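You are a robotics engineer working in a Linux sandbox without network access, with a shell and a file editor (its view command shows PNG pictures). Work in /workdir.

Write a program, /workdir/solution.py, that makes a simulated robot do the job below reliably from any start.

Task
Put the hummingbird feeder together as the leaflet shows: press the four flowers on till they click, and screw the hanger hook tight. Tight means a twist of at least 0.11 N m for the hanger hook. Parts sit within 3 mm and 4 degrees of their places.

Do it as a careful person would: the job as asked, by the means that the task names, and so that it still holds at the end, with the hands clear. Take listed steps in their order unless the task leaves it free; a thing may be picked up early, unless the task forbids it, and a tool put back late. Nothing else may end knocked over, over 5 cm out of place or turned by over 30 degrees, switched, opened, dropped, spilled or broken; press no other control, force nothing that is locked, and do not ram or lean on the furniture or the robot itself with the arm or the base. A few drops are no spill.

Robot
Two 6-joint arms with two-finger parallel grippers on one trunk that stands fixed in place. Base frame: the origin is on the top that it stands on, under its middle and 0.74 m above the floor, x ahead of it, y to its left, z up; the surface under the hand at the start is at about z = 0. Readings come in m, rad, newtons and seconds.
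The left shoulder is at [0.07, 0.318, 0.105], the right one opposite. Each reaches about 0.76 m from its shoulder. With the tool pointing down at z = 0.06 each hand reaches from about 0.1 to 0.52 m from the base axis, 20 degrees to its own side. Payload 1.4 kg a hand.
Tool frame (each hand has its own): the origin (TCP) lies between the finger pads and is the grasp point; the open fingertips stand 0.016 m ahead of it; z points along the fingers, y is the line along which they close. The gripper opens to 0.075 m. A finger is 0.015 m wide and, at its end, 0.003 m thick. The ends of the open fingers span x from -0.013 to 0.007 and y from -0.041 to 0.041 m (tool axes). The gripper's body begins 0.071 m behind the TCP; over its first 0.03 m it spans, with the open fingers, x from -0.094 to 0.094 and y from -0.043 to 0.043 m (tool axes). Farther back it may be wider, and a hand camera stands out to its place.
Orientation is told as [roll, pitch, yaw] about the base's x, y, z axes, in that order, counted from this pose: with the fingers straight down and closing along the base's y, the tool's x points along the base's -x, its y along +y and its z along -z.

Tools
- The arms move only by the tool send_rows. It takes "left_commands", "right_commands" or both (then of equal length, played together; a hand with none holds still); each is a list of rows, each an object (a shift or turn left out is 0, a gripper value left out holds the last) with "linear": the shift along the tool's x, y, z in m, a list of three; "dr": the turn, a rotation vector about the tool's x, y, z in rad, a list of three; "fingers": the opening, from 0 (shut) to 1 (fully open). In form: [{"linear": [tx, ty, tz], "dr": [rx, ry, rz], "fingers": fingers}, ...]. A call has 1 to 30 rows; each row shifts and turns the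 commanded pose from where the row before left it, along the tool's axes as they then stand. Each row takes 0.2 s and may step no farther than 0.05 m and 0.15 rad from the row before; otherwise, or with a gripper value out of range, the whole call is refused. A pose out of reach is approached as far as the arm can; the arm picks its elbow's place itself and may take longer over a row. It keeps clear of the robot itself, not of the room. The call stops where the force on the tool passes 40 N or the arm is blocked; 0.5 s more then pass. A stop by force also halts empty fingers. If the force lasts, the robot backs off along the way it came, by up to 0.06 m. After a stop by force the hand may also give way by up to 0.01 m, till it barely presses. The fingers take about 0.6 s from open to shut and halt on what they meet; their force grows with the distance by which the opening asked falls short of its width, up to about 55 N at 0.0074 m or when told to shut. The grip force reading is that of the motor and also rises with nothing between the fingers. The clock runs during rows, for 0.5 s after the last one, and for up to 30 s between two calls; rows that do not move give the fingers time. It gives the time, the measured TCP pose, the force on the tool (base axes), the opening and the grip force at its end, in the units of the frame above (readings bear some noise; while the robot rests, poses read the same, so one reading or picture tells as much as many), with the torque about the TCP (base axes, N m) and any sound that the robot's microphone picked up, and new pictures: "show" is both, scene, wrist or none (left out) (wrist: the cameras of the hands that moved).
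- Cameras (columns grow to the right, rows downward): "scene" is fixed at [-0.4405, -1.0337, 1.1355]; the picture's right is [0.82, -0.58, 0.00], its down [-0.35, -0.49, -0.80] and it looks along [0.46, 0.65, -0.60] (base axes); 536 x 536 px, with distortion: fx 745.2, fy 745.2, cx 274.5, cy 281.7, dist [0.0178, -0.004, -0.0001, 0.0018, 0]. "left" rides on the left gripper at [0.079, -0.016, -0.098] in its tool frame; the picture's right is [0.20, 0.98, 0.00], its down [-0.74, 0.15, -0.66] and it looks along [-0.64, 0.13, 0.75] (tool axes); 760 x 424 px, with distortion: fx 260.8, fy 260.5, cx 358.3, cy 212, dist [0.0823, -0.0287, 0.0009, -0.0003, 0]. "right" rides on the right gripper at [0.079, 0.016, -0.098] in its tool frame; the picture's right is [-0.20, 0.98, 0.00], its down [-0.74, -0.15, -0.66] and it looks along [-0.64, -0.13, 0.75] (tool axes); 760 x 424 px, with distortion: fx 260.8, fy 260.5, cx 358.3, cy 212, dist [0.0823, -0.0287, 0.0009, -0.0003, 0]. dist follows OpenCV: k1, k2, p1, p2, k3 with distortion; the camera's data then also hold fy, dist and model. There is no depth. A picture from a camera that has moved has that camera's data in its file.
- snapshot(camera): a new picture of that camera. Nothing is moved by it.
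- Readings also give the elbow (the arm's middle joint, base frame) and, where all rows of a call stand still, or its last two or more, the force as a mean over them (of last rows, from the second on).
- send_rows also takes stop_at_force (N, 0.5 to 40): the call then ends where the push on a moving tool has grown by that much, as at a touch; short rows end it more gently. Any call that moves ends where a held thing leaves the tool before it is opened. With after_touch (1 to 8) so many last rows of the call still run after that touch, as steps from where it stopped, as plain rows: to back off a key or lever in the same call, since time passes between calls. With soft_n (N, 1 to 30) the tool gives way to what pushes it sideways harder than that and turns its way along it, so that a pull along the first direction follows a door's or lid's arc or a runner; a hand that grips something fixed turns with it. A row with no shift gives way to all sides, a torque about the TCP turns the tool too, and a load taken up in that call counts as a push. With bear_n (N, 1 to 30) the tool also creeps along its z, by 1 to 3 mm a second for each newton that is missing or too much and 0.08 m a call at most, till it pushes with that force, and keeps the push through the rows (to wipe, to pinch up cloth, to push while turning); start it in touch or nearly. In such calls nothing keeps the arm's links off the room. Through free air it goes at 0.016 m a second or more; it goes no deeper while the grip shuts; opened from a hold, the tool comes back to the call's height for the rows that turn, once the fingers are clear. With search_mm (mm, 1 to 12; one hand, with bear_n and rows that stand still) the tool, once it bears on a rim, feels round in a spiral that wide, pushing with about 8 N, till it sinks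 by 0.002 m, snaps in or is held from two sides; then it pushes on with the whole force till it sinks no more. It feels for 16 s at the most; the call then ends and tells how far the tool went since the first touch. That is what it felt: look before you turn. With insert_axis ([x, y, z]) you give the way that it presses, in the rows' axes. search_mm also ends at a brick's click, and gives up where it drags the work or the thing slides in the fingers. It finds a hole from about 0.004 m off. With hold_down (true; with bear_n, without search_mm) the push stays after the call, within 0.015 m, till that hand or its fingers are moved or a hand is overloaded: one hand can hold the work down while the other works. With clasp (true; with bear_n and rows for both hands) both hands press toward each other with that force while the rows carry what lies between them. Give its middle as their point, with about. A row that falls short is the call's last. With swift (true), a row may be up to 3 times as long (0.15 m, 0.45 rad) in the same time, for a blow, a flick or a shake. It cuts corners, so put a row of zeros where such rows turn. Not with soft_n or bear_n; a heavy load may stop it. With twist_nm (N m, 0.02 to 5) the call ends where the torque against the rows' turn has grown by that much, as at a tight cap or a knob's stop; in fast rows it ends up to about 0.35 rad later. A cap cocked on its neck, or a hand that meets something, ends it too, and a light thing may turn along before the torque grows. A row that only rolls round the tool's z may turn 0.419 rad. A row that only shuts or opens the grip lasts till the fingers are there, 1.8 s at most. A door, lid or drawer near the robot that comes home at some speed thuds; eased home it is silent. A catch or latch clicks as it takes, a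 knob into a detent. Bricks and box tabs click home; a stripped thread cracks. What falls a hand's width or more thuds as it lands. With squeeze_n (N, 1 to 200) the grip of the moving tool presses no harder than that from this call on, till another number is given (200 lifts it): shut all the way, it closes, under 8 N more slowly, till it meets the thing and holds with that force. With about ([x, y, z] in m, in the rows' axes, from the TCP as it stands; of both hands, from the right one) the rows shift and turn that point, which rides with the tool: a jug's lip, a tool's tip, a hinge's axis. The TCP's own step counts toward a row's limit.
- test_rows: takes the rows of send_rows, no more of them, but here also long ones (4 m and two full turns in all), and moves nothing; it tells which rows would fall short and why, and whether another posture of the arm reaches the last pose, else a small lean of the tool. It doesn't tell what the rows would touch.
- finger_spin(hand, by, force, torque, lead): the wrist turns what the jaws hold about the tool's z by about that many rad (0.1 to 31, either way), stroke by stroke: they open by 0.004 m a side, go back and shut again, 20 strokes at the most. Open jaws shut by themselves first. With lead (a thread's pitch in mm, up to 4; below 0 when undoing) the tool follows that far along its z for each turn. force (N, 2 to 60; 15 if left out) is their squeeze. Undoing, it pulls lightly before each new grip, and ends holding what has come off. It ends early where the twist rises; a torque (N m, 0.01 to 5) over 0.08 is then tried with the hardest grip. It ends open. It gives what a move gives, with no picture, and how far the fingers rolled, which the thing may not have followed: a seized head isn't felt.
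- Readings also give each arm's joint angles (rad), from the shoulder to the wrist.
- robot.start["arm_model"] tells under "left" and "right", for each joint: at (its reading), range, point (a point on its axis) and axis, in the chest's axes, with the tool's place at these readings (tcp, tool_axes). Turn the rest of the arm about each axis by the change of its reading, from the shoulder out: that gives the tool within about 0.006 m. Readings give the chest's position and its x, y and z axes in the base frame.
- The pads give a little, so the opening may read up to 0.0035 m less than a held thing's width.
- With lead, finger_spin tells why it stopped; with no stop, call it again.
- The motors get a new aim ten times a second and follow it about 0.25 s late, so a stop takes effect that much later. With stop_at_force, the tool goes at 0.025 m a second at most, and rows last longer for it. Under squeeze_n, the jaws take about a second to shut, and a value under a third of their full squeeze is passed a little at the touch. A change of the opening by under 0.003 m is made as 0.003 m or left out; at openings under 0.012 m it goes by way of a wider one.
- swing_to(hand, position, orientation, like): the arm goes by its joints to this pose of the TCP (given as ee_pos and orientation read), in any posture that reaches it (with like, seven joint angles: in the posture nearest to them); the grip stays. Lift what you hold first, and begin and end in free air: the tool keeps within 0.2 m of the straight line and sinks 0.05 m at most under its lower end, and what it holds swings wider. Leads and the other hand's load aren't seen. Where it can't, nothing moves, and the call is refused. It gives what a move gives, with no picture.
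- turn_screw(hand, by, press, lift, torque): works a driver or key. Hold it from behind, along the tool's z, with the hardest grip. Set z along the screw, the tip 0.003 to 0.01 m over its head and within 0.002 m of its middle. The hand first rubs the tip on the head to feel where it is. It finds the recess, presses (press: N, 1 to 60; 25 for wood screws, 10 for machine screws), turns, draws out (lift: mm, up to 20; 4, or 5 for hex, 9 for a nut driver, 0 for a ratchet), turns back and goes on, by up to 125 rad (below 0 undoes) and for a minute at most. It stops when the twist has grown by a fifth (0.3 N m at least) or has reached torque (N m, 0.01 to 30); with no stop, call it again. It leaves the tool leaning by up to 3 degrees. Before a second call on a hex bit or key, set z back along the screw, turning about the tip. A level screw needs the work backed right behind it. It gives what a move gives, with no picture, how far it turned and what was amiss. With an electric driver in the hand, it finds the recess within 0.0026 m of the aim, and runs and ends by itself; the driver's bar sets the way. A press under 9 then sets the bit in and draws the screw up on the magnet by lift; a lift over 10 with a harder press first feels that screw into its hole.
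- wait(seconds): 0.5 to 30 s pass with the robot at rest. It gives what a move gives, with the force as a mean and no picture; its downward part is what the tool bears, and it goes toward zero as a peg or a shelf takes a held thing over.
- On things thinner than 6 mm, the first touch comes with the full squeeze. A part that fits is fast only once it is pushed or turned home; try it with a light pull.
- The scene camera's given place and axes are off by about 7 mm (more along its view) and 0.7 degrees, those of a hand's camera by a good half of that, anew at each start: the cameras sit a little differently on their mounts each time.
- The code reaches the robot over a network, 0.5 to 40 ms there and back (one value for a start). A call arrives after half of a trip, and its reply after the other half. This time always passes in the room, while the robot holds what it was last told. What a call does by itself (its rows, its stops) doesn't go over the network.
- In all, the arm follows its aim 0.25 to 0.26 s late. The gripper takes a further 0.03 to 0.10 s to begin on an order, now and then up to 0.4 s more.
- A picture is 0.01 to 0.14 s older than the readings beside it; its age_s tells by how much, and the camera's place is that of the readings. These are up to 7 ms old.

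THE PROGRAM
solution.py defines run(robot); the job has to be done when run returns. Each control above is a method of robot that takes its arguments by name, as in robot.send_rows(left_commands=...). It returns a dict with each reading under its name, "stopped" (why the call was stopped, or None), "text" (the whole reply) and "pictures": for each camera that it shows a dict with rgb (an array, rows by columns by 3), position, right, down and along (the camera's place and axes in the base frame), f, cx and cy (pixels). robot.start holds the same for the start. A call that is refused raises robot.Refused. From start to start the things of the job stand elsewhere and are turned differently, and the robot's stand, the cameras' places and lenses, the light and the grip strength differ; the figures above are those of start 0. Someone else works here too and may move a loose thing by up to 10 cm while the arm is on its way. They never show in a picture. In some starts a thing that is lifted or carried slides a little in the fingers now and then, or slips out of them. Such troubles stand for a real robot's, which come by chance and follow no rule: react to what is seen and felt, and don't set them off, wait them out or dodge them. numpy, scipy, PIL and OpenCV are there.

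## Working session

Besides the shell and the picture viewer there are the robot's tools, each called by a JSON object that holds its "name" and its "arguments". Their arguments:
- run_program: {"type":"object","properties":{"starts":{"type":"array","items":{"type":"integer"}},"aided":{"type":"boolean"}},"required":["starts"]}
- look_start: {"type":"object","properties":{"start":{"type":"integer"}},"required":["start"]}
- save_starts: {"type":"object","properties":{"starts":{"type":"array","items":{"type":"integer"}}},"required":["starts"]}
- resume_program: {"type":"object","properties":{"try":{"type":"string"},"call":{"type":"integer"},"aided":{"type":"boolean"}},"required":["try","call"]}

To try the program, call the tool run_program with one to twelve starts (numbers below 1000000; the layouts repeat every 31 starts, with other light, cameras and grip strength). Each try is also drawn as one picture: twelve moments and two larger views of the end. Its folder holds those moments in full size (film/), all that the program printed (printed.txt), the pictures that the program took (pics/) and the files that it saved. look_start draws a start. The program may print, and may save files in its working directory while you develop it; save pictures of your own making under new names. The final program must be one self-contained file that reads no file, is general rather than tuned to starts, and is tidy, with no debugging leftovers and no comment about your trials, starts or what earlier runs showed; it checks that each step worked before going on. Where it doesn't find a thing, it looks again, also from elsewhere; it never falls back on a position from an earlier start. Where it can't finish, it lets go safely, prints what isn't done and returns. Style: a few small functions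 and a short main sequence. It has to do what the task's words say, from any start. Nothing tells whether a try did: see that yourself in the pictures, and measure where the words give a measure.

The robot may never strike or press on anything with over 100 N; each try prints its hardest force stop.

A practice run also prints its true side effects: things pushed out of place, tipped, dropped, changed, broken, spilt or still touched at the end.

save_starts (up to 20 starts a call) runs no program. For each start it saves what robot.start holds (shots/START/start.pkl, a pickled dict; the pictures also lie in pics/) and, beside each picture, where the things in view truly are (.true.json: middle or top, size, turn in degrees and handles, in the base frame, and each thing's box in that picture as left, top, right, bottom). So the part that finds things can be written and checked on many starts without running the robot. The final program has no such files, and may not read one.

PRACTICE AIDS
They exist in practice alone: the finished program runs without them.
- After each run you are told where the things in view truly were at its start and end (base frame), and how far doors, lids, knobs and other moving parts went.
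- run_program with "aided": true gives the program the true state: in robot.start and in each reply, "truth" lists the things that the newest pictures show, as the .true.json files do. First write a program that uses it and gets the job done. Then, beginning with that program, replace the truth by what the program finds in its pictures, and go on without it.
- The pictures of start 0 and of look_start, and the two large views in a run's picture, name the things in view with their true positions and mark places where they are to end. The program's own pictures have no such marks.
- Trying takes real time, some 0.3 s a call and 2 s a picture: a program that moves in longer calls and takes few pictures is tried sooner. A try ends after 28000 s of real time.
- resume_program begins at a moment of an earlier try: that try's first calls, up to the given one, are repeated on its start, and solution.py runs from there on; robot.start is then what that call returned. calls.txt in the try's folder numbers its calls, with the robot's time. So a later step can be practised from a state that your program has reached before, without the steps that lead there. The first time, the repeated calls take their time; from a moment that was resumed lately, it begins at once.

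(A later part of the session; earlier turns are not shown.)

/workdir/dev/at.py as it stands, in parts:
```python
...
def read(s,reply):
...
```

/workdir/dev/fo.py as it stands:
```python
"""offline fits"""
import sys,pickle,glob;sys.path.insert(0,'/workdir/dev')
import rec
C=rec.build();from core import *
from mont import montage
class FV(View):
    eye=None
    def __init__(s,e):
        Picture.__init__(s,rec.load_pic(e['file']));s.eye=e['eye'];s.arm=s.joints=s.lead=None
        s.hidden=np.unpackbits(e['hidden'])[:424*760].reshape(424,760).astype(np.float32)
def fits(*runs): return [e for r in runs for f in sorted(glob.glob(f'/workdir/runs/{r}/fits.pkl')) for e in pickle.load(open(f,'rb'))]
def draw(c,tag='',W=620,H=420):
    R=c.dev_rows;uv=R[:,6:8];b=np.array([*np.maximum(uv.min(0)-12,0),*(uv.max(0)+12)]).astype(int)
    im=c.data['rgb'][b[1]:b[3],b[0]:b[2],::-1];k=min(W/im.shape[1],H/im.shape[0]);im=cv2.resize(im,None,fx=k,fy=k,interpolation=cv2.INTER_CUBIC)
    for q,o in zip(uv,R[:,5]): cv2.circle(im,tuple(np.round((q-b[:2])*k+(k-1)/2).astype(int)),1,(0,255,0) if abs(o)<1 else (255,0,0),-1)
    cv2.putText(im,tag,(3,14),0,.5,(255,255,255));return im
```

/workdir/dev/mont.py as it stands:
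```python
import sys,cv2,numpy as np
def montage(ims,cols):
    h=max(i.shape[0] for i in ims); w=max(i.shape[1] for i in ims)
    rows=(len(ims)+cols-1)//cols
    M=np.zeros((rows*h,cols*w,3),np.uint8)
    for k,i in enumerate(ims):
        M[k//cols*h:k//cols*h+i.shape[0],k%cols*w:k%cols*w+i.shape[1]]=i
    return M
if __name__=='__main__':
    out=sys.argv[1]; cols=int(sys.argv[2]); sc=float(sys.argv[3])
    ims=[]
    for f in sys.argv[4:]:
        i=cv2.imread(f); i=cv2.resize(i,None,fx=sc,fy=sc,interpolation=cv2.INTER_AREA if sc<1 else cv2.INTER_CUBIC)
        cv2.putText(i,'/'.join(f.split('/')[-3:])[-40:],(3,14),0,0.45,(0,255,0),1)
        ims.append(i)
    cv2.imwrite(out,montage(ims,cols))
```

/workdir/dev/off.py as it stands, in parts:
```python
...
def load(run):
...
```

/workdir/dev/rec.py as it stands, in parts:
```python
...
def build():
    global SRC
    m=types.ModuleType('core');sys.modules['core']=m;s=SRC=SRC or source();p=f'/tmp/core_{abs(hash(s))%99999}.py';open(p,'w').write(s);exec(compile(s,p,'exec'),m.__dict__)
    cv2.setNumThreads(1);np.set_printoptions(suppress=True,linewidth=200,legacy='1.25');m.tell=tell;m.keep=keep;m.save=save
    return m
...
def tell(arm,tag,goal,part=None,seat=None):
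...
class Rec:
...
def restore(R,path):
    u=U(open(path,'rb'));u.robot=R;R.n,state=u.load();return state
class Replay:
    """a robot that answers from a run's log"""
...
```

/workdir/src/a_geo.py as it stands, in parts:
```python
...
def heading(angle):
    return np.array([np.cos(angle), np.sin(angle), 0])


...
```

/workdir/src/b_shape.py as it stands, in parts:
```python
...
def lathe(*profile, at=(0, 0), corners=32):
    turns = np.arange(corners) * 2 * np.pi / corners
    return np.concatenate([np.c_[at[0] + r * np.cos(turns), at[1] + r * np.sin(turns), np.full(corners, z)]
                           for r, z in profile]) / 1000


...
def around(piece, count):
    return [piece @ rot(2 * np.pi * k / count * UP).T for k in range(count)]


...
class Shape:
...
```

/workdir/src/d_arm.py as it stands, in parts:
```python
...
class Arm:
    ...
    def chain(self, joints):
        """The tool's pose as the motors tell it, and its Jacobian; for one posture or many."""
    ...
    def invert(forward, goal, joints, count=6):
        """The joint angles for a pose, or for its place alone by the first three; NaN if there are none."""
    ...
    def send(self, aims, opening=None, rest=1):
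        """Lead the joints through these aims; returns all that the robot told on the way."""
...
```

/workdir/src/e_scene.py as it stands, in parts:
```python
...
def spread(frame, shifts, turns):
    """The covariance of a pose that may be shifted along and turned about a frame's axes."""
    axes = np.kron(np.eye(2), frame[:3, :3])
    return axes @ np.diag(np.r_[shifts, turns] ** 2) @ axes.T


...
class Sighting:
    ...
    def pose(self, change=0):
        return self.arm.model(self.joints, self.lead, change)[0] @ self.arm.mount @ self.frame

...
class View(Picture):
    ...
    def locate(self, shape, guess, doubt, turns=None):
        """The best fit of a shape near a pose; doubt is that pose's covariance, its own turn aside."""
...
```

```bash
cd /workdir; cat > dev/u3.py <<'E'
from fo import *
class F: pass
def trace(run,lo,hi):
    st,log=pickle.load(open(run+'/log.pkl','rb'));R=rec.Replay(run);arms={h:Arm(R,h) for h in('left','right')};T={h:a.chain(a.joints)[0] for h,a in arms.items()}
    for n,(m,kw,r) in enumerate(log):
        if m in('send_rows','wait'):
            for h,a in arms.items():
                q=a.joints;a0=a.aim
                for row in kw.get(h+'_commands',[]):
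                    T[h]=T[h]@pose(row.get('linear',(0,0,0)),rot(row.get('dr',(0,0,0))));a.aim=a.invert(a.chain,T[h],a.aim)
                a.read(r)
                if lo<=n+1<=hi and (h+'_commands' in kw or abs(a.joints-q).max()>3e-4): print(n+1,m[:4],'%2d'%len(kw.get(h+'_commands',[])),'da',*['%4.0f'%x for x in (a.aim-a0)*1e3],' dq',*['%4.0f'%x for x in (a.joints-q)*1e3],' lead',*['%4.0f'%x for x in (a.aim-a.joints)*1e3])
if __name__=='__main__':
    trace('/workdir/runs/010_start1',122,135);print();trace('/workdir/runs/010_start1',265,275);print();trace('/workdir/runs/010_start14',176,190);print();trace('/workdir/runs/010_start22',128,141)
E
python dev/u3.py
```

```text
123 send  0 da    0    0    0    0    0    0  dq   -1   -0   -1    1   -0   -1  lead    0   -9    0   21   11   -7
123 send 12 da  440 -114  102 -110   89  458  dq  428  -82   91  -80   62  439  lead    5  -10  -21  -11   15    9
124 send  0 da    0    0    0    0    0    0  dq    0   -0    1   -0   -0    0  lead    0   -9   -0   22   11   -7
124 send  3 da  -11  -21   37   40  -38  -30  dq   -4   -0    5    9   -7   -9  lead   -2  -31   11   19  -16  -12
125 wait  0 da    0    0    0    0    0    0  dq   -0   -0    0    0   -0   -0  lead    1   -9   -0   22   11   -7
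125 wait  0 da    0    0    0    0    0    0  dq    0   -1    1   -0    0    0  lead   -2  -30   10   20  -16  -12
127 send  2 da    8  -10  -30   -0   -0   -0  dq    3   -9   -3    5   -2    1  lead    4  -32  -17   15  -14  -13
128 send  0 da    0    0    0    0    0    0  dq   -0   -0    0    0   -0   -0  lead    1   -8   -1   21   11   -6
128 send  2 da    0   52   -9   -0    0    0  dq    2    4   -3    0    1    2  lead    1   16  -23   14  -15  -15
129 send  0 da    0    0    0    0    0    0  dq    0   -0    1   -0    0    0  lead    1   -8   -1   22   11   -6
129 send  2 da   -9    1   -6    0   -0   -0  dq   -3    1   -4    0   -0   -2  lead   -5   16  -26   14  -15  -13
130 send  2 da   -3    0   -3    0    0   -0  dq   -1    1   -5    2   -1    1  lead   -6   15  -24   12  -14  -14
131 send  0 da    0    0    0    0    0    0  dq   -0   -0    0    0   -0   -0  lead    1   -8   -2   22   11   -6
131 send  2 da   -3    1   -0   -0   -0    0  dq   -1    1   -1    0   -0   -1  lead   -7   16  -24   12  -14  -12
132 send  0 da    0    0    0    0    0    0  dq    0    2   -1    1    0    0  lead    1   -9   -0   20   11   -6
132 send  2 da   -2    0   -0    0    0    0  dq   -0   -0    1   -1   -0   -0  lead   -9   16  -25   13  -14  -12
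133 send  0 da    0    0    0    0    0    0  dq   -0   -1    1   -0   -0   -0  lead    2   -9   -1   20   11   -6
133 send  4 da    2   -1   85  -77    9   -4  dq   -1    0   43  -45    0   -5  lead   -5   15   17  -19   -5  -11
134 send  5 da   14  -14   45  -47   21   30  dq    6   -1   50  -48    5    9  lead    3    1   12  -18   11   10
135 send  0 da    0    0    0    0    0    0  dq   -0   -0    0    0   -0   -0  lead    2   -8   -1   20   12   -5
135 send  4 da    4   -6   41  -42    0    6  dq    2  -10   19  -19    1    3  lead    5    5   34  -41   11   13

265 send  0 da    0    0    0    0    0    0  dq   -0   -1    1   -0   -0   -0  lead    5  -15   10   15   17   25
265 send  6 da  207  -98   56  -56   37  204  dq  198  -52   45  -16   34  197  lead    9  -25   21  -26   18   13
266 send  8 da    1   59  163 -177  -13  -19  dq    3   17  163 -179   -1    0  lead    7   16   22  -24    6   -6
267 wait  0 da    0    0    0    0    0    0  dq   -0   -1    1   -0   -0   -0  lead    5  -14    9   15   17   25
267 wait  0 da    0    0    0    0    0    0  dq    0    1    0   -1    0    0  lead    7   15   22  -23    6   -6
269 send  2 da    3    5  -41   58   12  -11  dq    2    1   -0   21    2   -7  lead    8   18  -19   14   15  -11
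270 send  0 da    0    0    0    0    0    0  dq   -0   -0    0    0   -0   -0  lead    6  -14    9   15   17   26
270 send  2 da    3    5   -8   -0   -0    0  dq    0    5   -5    2    0    0  lead   10   19  -23   12   15  -11
271 send  0 da    0    0    0    0    0    0  dq   -0    1   -1    1    0    1  lead    6  -15   10   15   16   25
271 send  2 da    2    3   -6    0   -0   -0  dq    4    6  -12    2   -1   -0  lead    9   15  -17   10   17  -11
272 send  0 da    0    0    0    0    0    0  dq    0   -0    1   -0    0    0  lead    6  -15    9   15   16   25
272 send  2 da  -16  -36   36   -0    0   -0  dq   -5   -3    9    1    3   -1  lead   -3  -17   11    9   14  -10
273 send  0 da    0    0    0    0    0    0  dq   -1    0   -0    1   -1   -0  lead    7  -15   10   14   17   25
273 send  2 da   -4   -1  -28   -0    0    0  dq   -2    1   -2    1    0    0  lead   -5  -19  -15    8   14  -11
274 send  2 da   -0   -1   -4    0    0   -0  dq   -0   -0   -7    1    1   -0  lead   -5  -21  -13    7   13  -10
275 send  0 da    0    0    0    0    0    0  dq   -0   -0    0    0   -0   -0  lead    7  -15    9   14   18   25
275 send  5 da   -2   -1   74  -83  -35   28  dq   -2   -6   36  -36   -9    4  lead   -5  -15   26  -41  -13   14

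176 wait  0 da    0    0    0    0    0    0  dq   -0    0   -0    0   -0   -0  lead   -4  -30   14  -25  -23   14
178 send  2 da   -4   -1  -41   -1   -6    0  dq   -1   -3   -9   -1    0    3  lead   -7  -28  -18  -25  -30   12
179 send  2 da   -2   48   -7   -0    0    0  dq   -7    6   -7   -0   -7   -0  lead   -2   14  -17  -25  -23   12
179 send  0 da    0    0    0    0    0    0  dq    0   -0    0    0    0    0  lead    4    4    6    6   -9   15
180 send  2 da   12  -33   33    0   -0    0  dq    5   -2    5   -3   -0    1  lead    4  -17   11  -22  -23   11
181 send  2 da    2   -4    1   -0   -0   -0  dq    1   -0    0    0   -0   -1  lead    5  -21   11  -22  -23   12
181 send  0 da    0    0    0    0    0    0  dq   -0   -0    1   -0   -0   -0  lead    4    4    5    7   -9   15
182 send  2 da    2   -4    0    0    0    0  dq    0    1   -1    0    0    0  lead    7  -26   13  -23  -23   12
182 send  0 da    0    0    0    0    0    0  dq   -0   -0    0   -0    0    2  lead    4    4    5    7   -9   14
183 send  2 da    2   -4    1   -0   -0   -0  dq    0   -1    1   -0    0    0  lead    8  -29   14  -23  -23   11
184 send  5 da    0    3   48  -42    9  -29  dq   -0   -0   45  -38   -2   -5  lead    9  -26   17  -27  -12  -13
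184 send  0 da    0    0    0    0    0    0  dq   -1   -0    0   -0   -1   -1  lead    5    4    5    7   -8   14
185 send  5 da    0   -1   43  -43   31   -6  dq    1   -0   45  -40    4   -9  lead    8  -26   15  -30   15  -10
185 send  0 da    0    0    0    0    0    0  dq    0    2   -1    1    0    0  lead    5    3    7    5   -8   14
186 send  5 da    0    1   41  -42    7   30  dq    3   -1   47  -50    5   10  lead    6  -25    9  -22   17   10
187 send  4 da  -13    3   39  -42  -31    6  dq   -4    0   32  -37   -1    6  lead   -3  -23   16  -27  -13   11
188 send  5 da   -4   33   37  -41  -11  -30  dq   -1    2   34  -40   -3   -4  lead   -6    8   19  -28  -22  -15
189 send  5 da   -1   22   35  -41    0   -6  dq    0   10   46  -48   -2   -9  lead   -7   20    8  -21  -20  -12
189 send  0 da    0    0    0    0    0    0  dq    0   -0    0    0    0    0  lead    5    3    6    5   -8   14
190 send  4 da   -0    8   33  -41    0   30  dq   -2    1   20  -22   -4    3  lead   -6   27   21  -40  -16   15

129 send  2 da    3  -14   10  -20   12    1  dq    1  -13   12  -26    7    1  lead    5  -29   12  -31   26   13
129 send  0 da    0    0    0    0    0    0  dq   -0   -0    1   -0   -0   -0  lead   -3    6   -3   15  -14    8
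130 send  2 da  -12   -5    2   -0   -0   -0  dq   -5   -8    7   -5    4    0  lead   -1  -26    7  -26   22   13
131 send  2 da    9   -0    0    0   -0    0  dq    3   -1    0   -1    1    1  lead    4  -26    7  -25   20   12
132 send  2 da    2   -1   -0   -0    0   -0  dq    1    0    0   -0    0    1  lead    6  -26    6  -24   20   12
133 send  2 da    3   -1    0   -0   -0   -0  dq    1   -0    0   -0   -0   -0  lead    8  -27    6  -24   20   12
133 send  0 da    0    0    0    0    0    0  dq    0   -0    0    0    0    0  lead   -3    6   -4   15  -14    8
134 send  2 da    3   -1    0    0    0    0  dq    1    0   -1    1    0    1  lead   10  -28    7  -25   19   11
135 send  4 da   -2   59   40  -29   -9  -18  dq    4   21   38  -24   -0   -2  lead    4   10    9  -30   11   -5
136 send  5 da  -14  -36   39  -42   -6  -14  dq   -6   -3   32  -38    1   -7  lead   -4  -24   17  -34    4  -12
136 send  0 da    0    0    0    0    0    0  dq    2   -0    0    0    0    1  lead   -5    6   -4   15  -14    6
137 send  5 da   -4    3   37  -43  -25   25  dq   -0    1   34  -42   -6    3  lead   -7  -22   19  -35  -16   11
138 send  5 da   -2   49   36  -43   -2   10  dq   -0    7   45  -50   -1    6  lead   -8   20   10  -28  -17   14
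138 send  0 da    0    0    0    0    0    0  dq   -0    1   -0    1   -0   -0  lead   -5    6   -4   14  -14    6
139 send  5 da   -0   11   34  -43   17   -8  dq   -2   18   31  -42    3   -0  lead   -7   13   13  -28   -2    7
140 send  5 da    3   11   33  -43   -1  -11  dq    0   12   28  -38    0   -0  lead   -3   12   18  -34   -4   -4
141 send  5 da   11   12   31  -44  -12  -15  dq    5    3   17  -31   -3   -8  lead    3   22   33  -46  -13  -12
141 send  0 da    0    0    0    0    0    0  dq   -2   -0    1   -0   -2   -2  lead   -3    6   -4   15  -12    8
```

```bash
cd /workdir; cat > solution.py <<'E'
import sys; sys.path.insert(0,'/workdir/dev')
import rec,time,os
C=rec.build();from core import *
def run(robot):
    R=rec.Rec(robot);t=robot.start['t'];n={400:275,209:135,212:139}[min((400,209,212),key=lambda x:abs(x-t))]
    L=rec.restore(R,f'/workdir/runs/010_start{14 if n==139 else 1}/ck_{n}.pkl');arm,part,seat,tool=L['arm'],L['part'],L['seat'],L['tool']
    top=arm.tool;q0=arm.joints
    J=arm.chain(q0)[1];Ji=inv(J)[:,:3]
    for rad_ in (.003,.005,.007):
        for half in range(2):
            path=[q0+Ji@(rad_*heading(a)-.006*UP) for a in np.linspace(half*np.pi,(half+1)*np.pi,7)]
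            lead=arm.aim-arm.joints;aims=[]
            for a,b in zip([path[0]]+path,path):
                lead=np.clip(lead+12*(b-a),-PLAY,PLAY);aims.append(b+lead)
            arm.send(aims[1:]);R.snapshot(camera=arm.hand);rec.tell(arm,f'r{rad_}',top,part,seat)
            if gap(top,arm.tool)[2]<-.003: return
E
```

```text
(no output)
```

{"name": "resume_program", "arguments": {"try": "010_start1", "call": 275, "aided": true}}

```text
start 1: the program ran to its end; ended at 412 s after 12 calls; force stops 0; side effects: hf flower0 is still touched; picture: runs/012_start1/film.png
truly, at the start (base frame, m): nectar dish middle [0.197, -0.005, 0.048], turned -108.0 degrees; perch ring middle [0.371, 0.234, 0.006], turned -89.0 degrees; feeder cover middle [0.465, -0.269, 0.015], turned 109.0 degrees; ant moat middle [0.209, 0.234, 0.013], turned -78.0 degrees; feeder flower middle [0.224, -0.136, 0.008], turned 11.0 degrees; feeder flower middle [0.276, -0.308, 0.008], turned 105.0 degrees; feeder flower middle [0.33, -0.02, 0.008], turned 179.0 degrees; feeder flower middle [0.446, -0.069, 0.008], turned 11.0 degrees; hanger hook middle [0.222, 0.371, 0.011], turned -17.0 degrees; hook block middle [0.395, 0.415, 0.01], turned -90.0 degrees; feeder leaflet middle [0.594, 0.099, 0.133], turned -88.0 degrees; yellow plant label middle [0.441, 0.6, 0.03], turned -90.0 degrees; purple pot middle [0.352, 0.612, 0.037], turned -90.0 degrees; blue pot middle [0.265, 0.612, 0.037], turned -90.0 degrees; pink plant label middle [0.439, 0.64, 0.03], turned -90.0 degrees; label stand middle [0.44, 0.66, 0.011], turned -90.0 degrees
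truly, at the end (base frame, m): nectar dish middle [0.197, -0.005, 0.048], turned -108.0 degrees; perch ring middle [0.197, -0.004, 0.024], turned -132.0 degrees; feeder cover middle [0.198, -0.004, 0.05], turned -147.0 degrees; ant moat middle [0.209, 0.234, 0.013], turned -78.0 degrees; feeder flower middle [0.19, -0.045, 0.062], turned -21.0 degrees; feeder flower middle [0.276, -0.308, 0.008], turned 105.0 degrees; feeder flower middle [0.208, 0.043, 0.054], turned 87.0 degrees; feeder flower middle [0.446, -0.069, 0.008], turned 11.0 degrees; hanger hook middle [0.222, 0.371, 0.011], turned -17.0 degrees; hook block middle [0.395, 0.415, 0.01], turned -90.0 degrees; feeder leaflet middle [0.594, 0.099, 0.133], turned -88.0 degrees; blue pot middle [0.265, 0.612, 0.037], turned -90.0 degrees; purple pot middle [0.352, 0.612, 0.037], turned -90.0 degrees; yellow plant label middle [0.441, 0.6, 0.03], turned -90.0 degrees
  [277 402s] r0.003 e[-0.1  0.5 -0.4] 1.3d f[3 4 6] w28.6 | true z 53 tilt 0 off [1 3] dish [0.197, -0.005] t0
  [279 404s] r0.003 e[-0.1  0.5 -0.9] 1.0d f[-3 -7  4] w28.6 | true z 53 tilt 1 off [1 4] dish [0.197, -0.005] t0
  [281 406s] r0.005 e[ 0.4  2.6 -0.2] 2.1d f[3 4 6] w28.6 | true z 53 tilt 1 off [2 6] dish [0.197, -0.005] t0
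  [283 408s] r0.005 e[ 0.9  2.9 -0.6] 1.7d f[-4 -5  3] w28.6 | true z 53 tilt 1 off [2 6] dish [0.197, -0.005] t0
  [285 410s] r0.007 e[-0.5  3.1 -0.4] 2.3d f[3 5 6] w28.6 | true z 53 tilt 2 off [2 6] dish [0.197, -0.005] t0
  [287 412s] r0.007 e[ 1.6  2.9 -0.9] 1.6d f[-4 -5  2] w28.6 | true z 53 tilt 1 off [2 6] dish [0.197, -0.005] t0
```

```bash
cd /workdir; tail -4 runs/010_start5/calls.txt; python - <<'E'
import pickle,cv2
st,log=pickle.load(open('runs/010_start5/log.pkl','rb'))
for m,kw,r in log[-3:]: print(m,len(kw.get('left_commands',[])),[l for l in r['text'].split('\n') if not l.startswith(('right','chest','left_e','left_j','left_m'))])
im=cv2.imread('runs/010_start5/film.png');print(im.shape);cv2.imwrite('dev/a.png',im[im.shape[0]*5//10:])
E
```

```text
73 125.1 s send_rows
74 127.1 s send_rows
75 130.6 s send_rows
76 131.4 s swing_to
send_rows 7 ['t: 127.1', 'left_orientation: [-0.032, -0.019, -0.188]', 'left_contact_force: [-0.5, -1.5, -5.6]', 'left_grip_width: 0.0044', 'left_grasp_force: 53.1', "left joints allow a turn about the tool's z of: [2.094, -2.094]"]
send_rows 28 ['t: 130.6', 'left_orientation: [0.014, -0.557, -0.452]', 'left_contact_force: [0.1, 0.0, -0.5]', 'left_grip_width: 0.0', 'left_grasp_force: 38.7', "left joints allow a turn about the tool's z of: [2.094, -2.269]", 'stopped in row 12 (left hand): the held thing left the tool; the commanded pose is now the measured one']
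swing_to 0 ['t: 131.4', 'left_orientation: [0.014, -0.557, -0.45]', 'left_contact_force: [0.1, 0.0, -0.1]', 'left_grip_width: 0.0', 'left_grasp_force: 38.7']
(1000, 1280, 3)
```

View /workdir/dev/a.png

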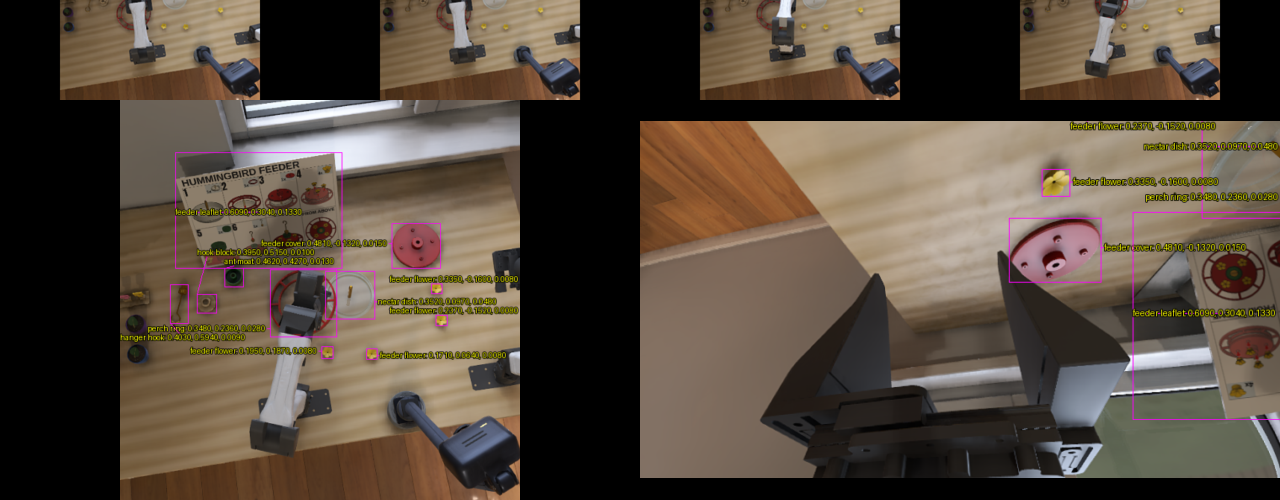

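```bash
cd /workdir; python - <<'E'
import pickle
st,log=pickle.load(open('runs/010_start22/log.pkl','rb'))
for n,(m,kw,r) in enumerate(log[76:96],77):
    if m=='snapshot': print(n,[(t['name'][-4:],t['centre'],t['tilt'],t['yaw'],t['foot_top_z']) for t in r['truth'] if t['name'] in('nectar dish','perch ring')])
    elif m=='send_rows': print(n,len(kw.get('left_commands',[])),r['left_ee_pos'],r['left_orientation'],r['text'].split('\n')[-1][:40])
E
cat > dev/u5.py <<'E'
from fo import *
E=[e for e in fits('009_start1','010*') if e['name']=='feeder flower']
seen=set();E=[e for e in E if not(e['file'] in seen or seen.add(e['file']))];V=[FV(e) for e in E]
for v in V: v.__dict__['m']=v.maps
FV.maps=property(lambda s:s.m)
for e,v in zip(E,V):
    s=v.locate(FLOWER,e['eye']@e['frame'],spread(np.eye(4),[.006]*3,[.02]*3))
    print(e['file'][-26:],e['by'][:5],'q %.2f swell %.2f range %.0f z %.1f'%(s.quality,v.dev_swell,1e3*s.range,1e3*(e['eye']@s.frame)[2,3]),'true z',min([t for t in e['truth'] if 'flower' in t['name']],key=lambda t:norm(t['centre']-e['guess'][:3,3]))['foot_top_z'][0]*1e3, 'sig',(np.sqrt(np.linalg.eigvalsh(s.doubt[:3,:3]))*1e3).round(1))
E
python dev/u5.py
```

```text
77 6 [0.3094, 0.3406, 0.0195] [-0.043, 0.028, 1.07] chest axes: [[1.0, 0.0, 0.0], [0.0, 1.0,
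78 1 [0.3094, 0.3406, 0.0193] [-0.045, 0.026, 1.068] chest axes: [[1.0, 0.0, 0.0], [0.0, 1.0,
79 7 [0.3081, 0.3395, 0.0686] [-0.042, 0.028, 1.079] chest axes: [[1.0, 0.0, 0.0], [0.0, 1.0,
80 30 [0.2053, 0.1548, 0.1921] [0.085, -0.346, -1.265] chest axes: [[1.0, 0.0, 0.0], [0.0, 1.0,
81 11 [0.1932, 0.1508, 0.1225] [-0.072, -0.014, -1.41] chest axes: [[1.0, 0.0, 0.0], [0.0, 1.0,
83 [('dish', [0.365, 0.145, 0.048], 0, 175.0, [0.0, 0.096]), ('ring', [0.292, 0.173, 0.108], 2, -55.0, [0.099, 0.117])]
84 8 [0.2707, 0.1232, 0.1216] [-0.045, -0.042, -1.404] chest axes: [[1.0, 0.0, 0.0], [0.0, 1.0,
85 9 [0.2679, 0.1215, 0.065] [-0.045, -0.042, -1.402] chest axes: [[1.0, 0.0, 0.0], [0.0, 1.0,
88 [('dish', [0.378, 0.141, 0.048], 0, 175.0, [0.0, 0.096]), ('ring', [0.365, 0.146, 0.051], 1, -54.0, [0.044, 0.058])]
89 2 [0.2813, 0.1174, 0.0634] [-0.04, -0.047, -1.381] chest axes: [[1.0, 0.0, 0.0], [0.0, 1.0,
90 2 [0.2834, 0.1164, 0.0664] [-0.038, -0.045, -1.395] chest axes: [[1.0, 0.0, 0.0], [0.0, 1.0,
91 2 [0.2831, 0.1172, 0.0668] [-0.038, -0.044, -1.4] chest axes: [[1.0, 0.0, 0.0], [0.0, 1.0,
92 2 [0.2836, 0.1187, 0.0669] [-0.04, -0.044, -1.394] chest axes: [[1.0, 0.0, 0.0], [0.0, 1.0,
93 2 [0.2832, 0.1171, 0.0664] [-0.04, -0.044, -1.4] chest axes: [[1.0, 0.0, 0.0], [0.0, 1.0,
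94 2 [0.283, 0.1169, 0.0665] [-0.04, -0.044, -1.402] chest axes: [[1.0, 0.0, 0.0], [0.0, 1.0,
95 5 [0.282, 0.1152, 0.0526] [-0.044, -0.038, -1.412] chest axes: [[1.0, 0.0, 0.0], [0.0, 1.0,
96 5 [0.2826, 0.1169, 0.0396] [-0.038, -0.044, -1.405] chest axes: [[1.0, 0.0, 0.0], [0.0, 1.0,
_start1/pics/159_right.png spot q 0.97 swell 0.07 range 174 z 7.7 true z 0.0 sig [0.2 0.3 0.8]
_start1/pics/170_right.png check q 0.97 swell 1.43 range 152 z 69.0 true z 70.0 sig [0.1 0.2 0.7]
_start1/pics/199_right.png confi q 0.97 swell -0.08 range 170 z 59.5 true z 46.0 sig [0.2 0.2 0.7]
0_start1/pics/248_left.png spot q 0.83 swell 0.45 range 179 z 1.7 true z 0.0 sig [0.3 0.4 0.8]
0_start1/pics/265_left.png check q 0.66 swell 0.05 range 140 z 111.8 true z 110.0 sig [0.1 0.2 2.6]
0_start1/pics/269_left.png check q 0.61 swell 1.31 range 152 z 56.0 true z 61.0 sig [0.2 0.3 1.1]
0_start1/pics/287_left.png confi q 0.96 swell 0.75 range 182 z 56.7 true z 46.0 sig [0.2 0.3 0.8]
_start1/pics/292_right.png spot q 0.99 swell -0.29 range 172 z 9.0 true z 0.0 sig [0.2 0.3 0.7]
_start1/pics/301_right.png check q 0.97 swell -0.02 range 144 z 106.6 true z 104.0 sig [0.1 0.2 0.6]
_start1/pics/306_right.png check q 0.97 swell 0.08 range 143 z 63.9 true z 60.0 sig [0.1 0.2 0.6]
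_start1/pics/319_right.png check q 0.91 swell -0.07 range 144 z 104.7 true z 101.0 sig [0.1 0.2 0.6]
_start1/pics/325_right.png check q 0.96 swell 0.05 range 143 z 60.6 true z 56.0 sig [0.1 0.2 0.6]
_start1/pics/334_right.png check q 0.96 swell 0.02 range 145 z 105.8 true z 103.0 sig [0.1 0.2 0.6]
_start1/pics/338_right.png check q 0.94 swell 0.10 range 144 z 63.5 true z 60.0 sig [0.1 0.2 0.7]
_start1/pics/351_right.png check q 0.96 swell 0.09 range 145 z 105.2 true z 102.0 sig [0.1 0.2 0.6]
_start1/pics/355_right.png check q 0.97 swell -0.04 range 142 z 64.3 true z 60.0 sig [0.1 0.2 0.6]
_start1/pics/368_right.png check q 0.97 swell -0.02 range 144 z 106.2 true z 103.0 sig [0.1 0.2 0.6]
_start1/pics/372_right.png check q 0.97 swell 0.07 range 143 z 62.6 true z 59.0 sig [0.1 0.2 0.6]
_start14/pics/229_left.png spot q 0.13 swell 0.20 range 169 z 8.8 true z 0.0 sig [0.3 0.4 3.6]
_start14/pics/232_left.png spot q 0.11 swell 0.13 range 155 z 9.3 true z 0.0 sig [0.4 0.8 2.4]
_start14/pics/235_left.png spot q 0.00 swell 0.06 range 190 z 6.4 true z 0.0 sig [0.6 0.8 1.6]
_start22/pics/175_left.png spot q 0.94 swell 0.52 range 192 z 2.7 true z 0.0 sig [0.2 0.3 0.9]
_start22/pics/187_left.png check q 0.39 swell -0.44 range 139 z 114.1 true z 108.0 sig [0.1 0.2 0.6]
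```

```bash
cd /workdir; cat > dev/u5.py <<'E'
from fo import *
from scipy.optimize import minimize
E=[e for e in fits('009_start1','010*') if e['name']=='feeder flower' and e['q']>.6 and not e['file'][-13:-10] in('319','325','334','338','351','355','368')]
seen=set();E=[e for e in E if not(e['file'] in seen or seen.add(e['file']))];V=[FV(e) for e in E]
for v in V: v.__dict__['m']=v.maps
FV.maps=property(lambda s:s.m)
G=[]
for e,v in zip(E,V):
    t=min([t for t in e['truth'] if 'flower' in t['name']],key=lambda t:norm(t['centre']-e['guess'][:3,3]));z=t['centre'][2]-.008
    f=e['eye']@e['frame'];ray=f[:3,3]-e['eye'][:3,3];f[:3,3]+=ray*(z-f[2,3])/ray[2];G.append(f)
def shp(p):
    br,bt,a,b,z0,hz=p
    return Shape('f',[('yellow',[lathe((br,0),(br,bt))]+around(lathe((b,z0),(b,15.8),at=(a,0)),5))],[lathe((1.7,hz),corners=12)],sign=FLOWER.sign)
def score(p,show=False):
    s=shp(p);t=[];ims=[]
    for v,e,g in zip(V,E,G):
        r=v.locate(s,g,spread(np.eye(4),(.005,.005,.0003),[.02]*3),(0,));o=v.dev_rows[:,5]
        t.append(np.mean(np.minimum(np.nan_to_num(o,nan=2)**2,1.5**2)))
        if show: r=v.locate(s,g,spread(np.eye(4),(.005,.005,.005),[.02]*3),(0,));print(e['file'][-24:],round(r.quality,2),round(v.dev_swell,2),(gap(g,v.eye@r.frame)*1e3).round(1)[:3]);ims.append(draw(v,'',380,380))
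    if show: cv2.imwrite('/workdir/dev/a.png',montage(ims,5))
    return np.mean(t)
p=np.array([8.5,12,8.8,6.3,14.5,11]);b=score(p);print(b)
for it in range(3):
    for k,st in ((2,.4),(3,.4),(0,.3),(4,.8),(5,1),(1,2)):
        for sg in (-1,1):
            while True:
                q=p.copy();q[k]+=sg*st/(it+1);s=score(q)
                if s<b: b,p=s,q
                else: break
    print(p,b)
score(p,1)
E
python dev/u5.py
```

```text
0.9825966885143097
[ 9.1 12.  10.   6.7 14.5 11. ] 0.4864083016525047
[ 8.95 12.    9.6   6.7  14.9  11.5 ] 0.4016391693930432
[ 8.95 12.    9.6   6.7  14.9  11.5 ] 0.4016391693930432
tart1/pics/159_right.png 0.89 -0.41 [ 0.3 -2.4  3.5]
tart1/pics/170_right.png 0.95 0.83 [ 0.6  2.5 -2.6]
tart1/pics/199_right.png 0.91 -0.28 [-1.2 -5.9  7.9]
start1/pics/248_left.png 0.92 -0.44 [-0.1  0.1  0.2]
start1/pics/265_left.png 0.63 -0.13 [-0.2 -1.1 -1.1]
start1/pics/269_left.png 0.99 0.94 [-0.7 -5.4 -5.4]
start1/pics/287_left.png 0.93 0.24 [0.5 4.5 6.1]
tart1/pics/292_right.png 0.92 -0.63 [ 0.4 -2.7  4.1]
tart1/pics/301_right.png 0.94 -0.5 [-0.5 -1.3  1.3]
tart1/pics/306_right.png 0.96 -0.38 [-1.  -2.   2.1]
tart1/pics/372_right.png 0.91 -0.47 [-1.  -2.2  2.3]
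tart22/pics/175_left.png 0.96 -0.11 [-0.3  0.3  0.3]
```

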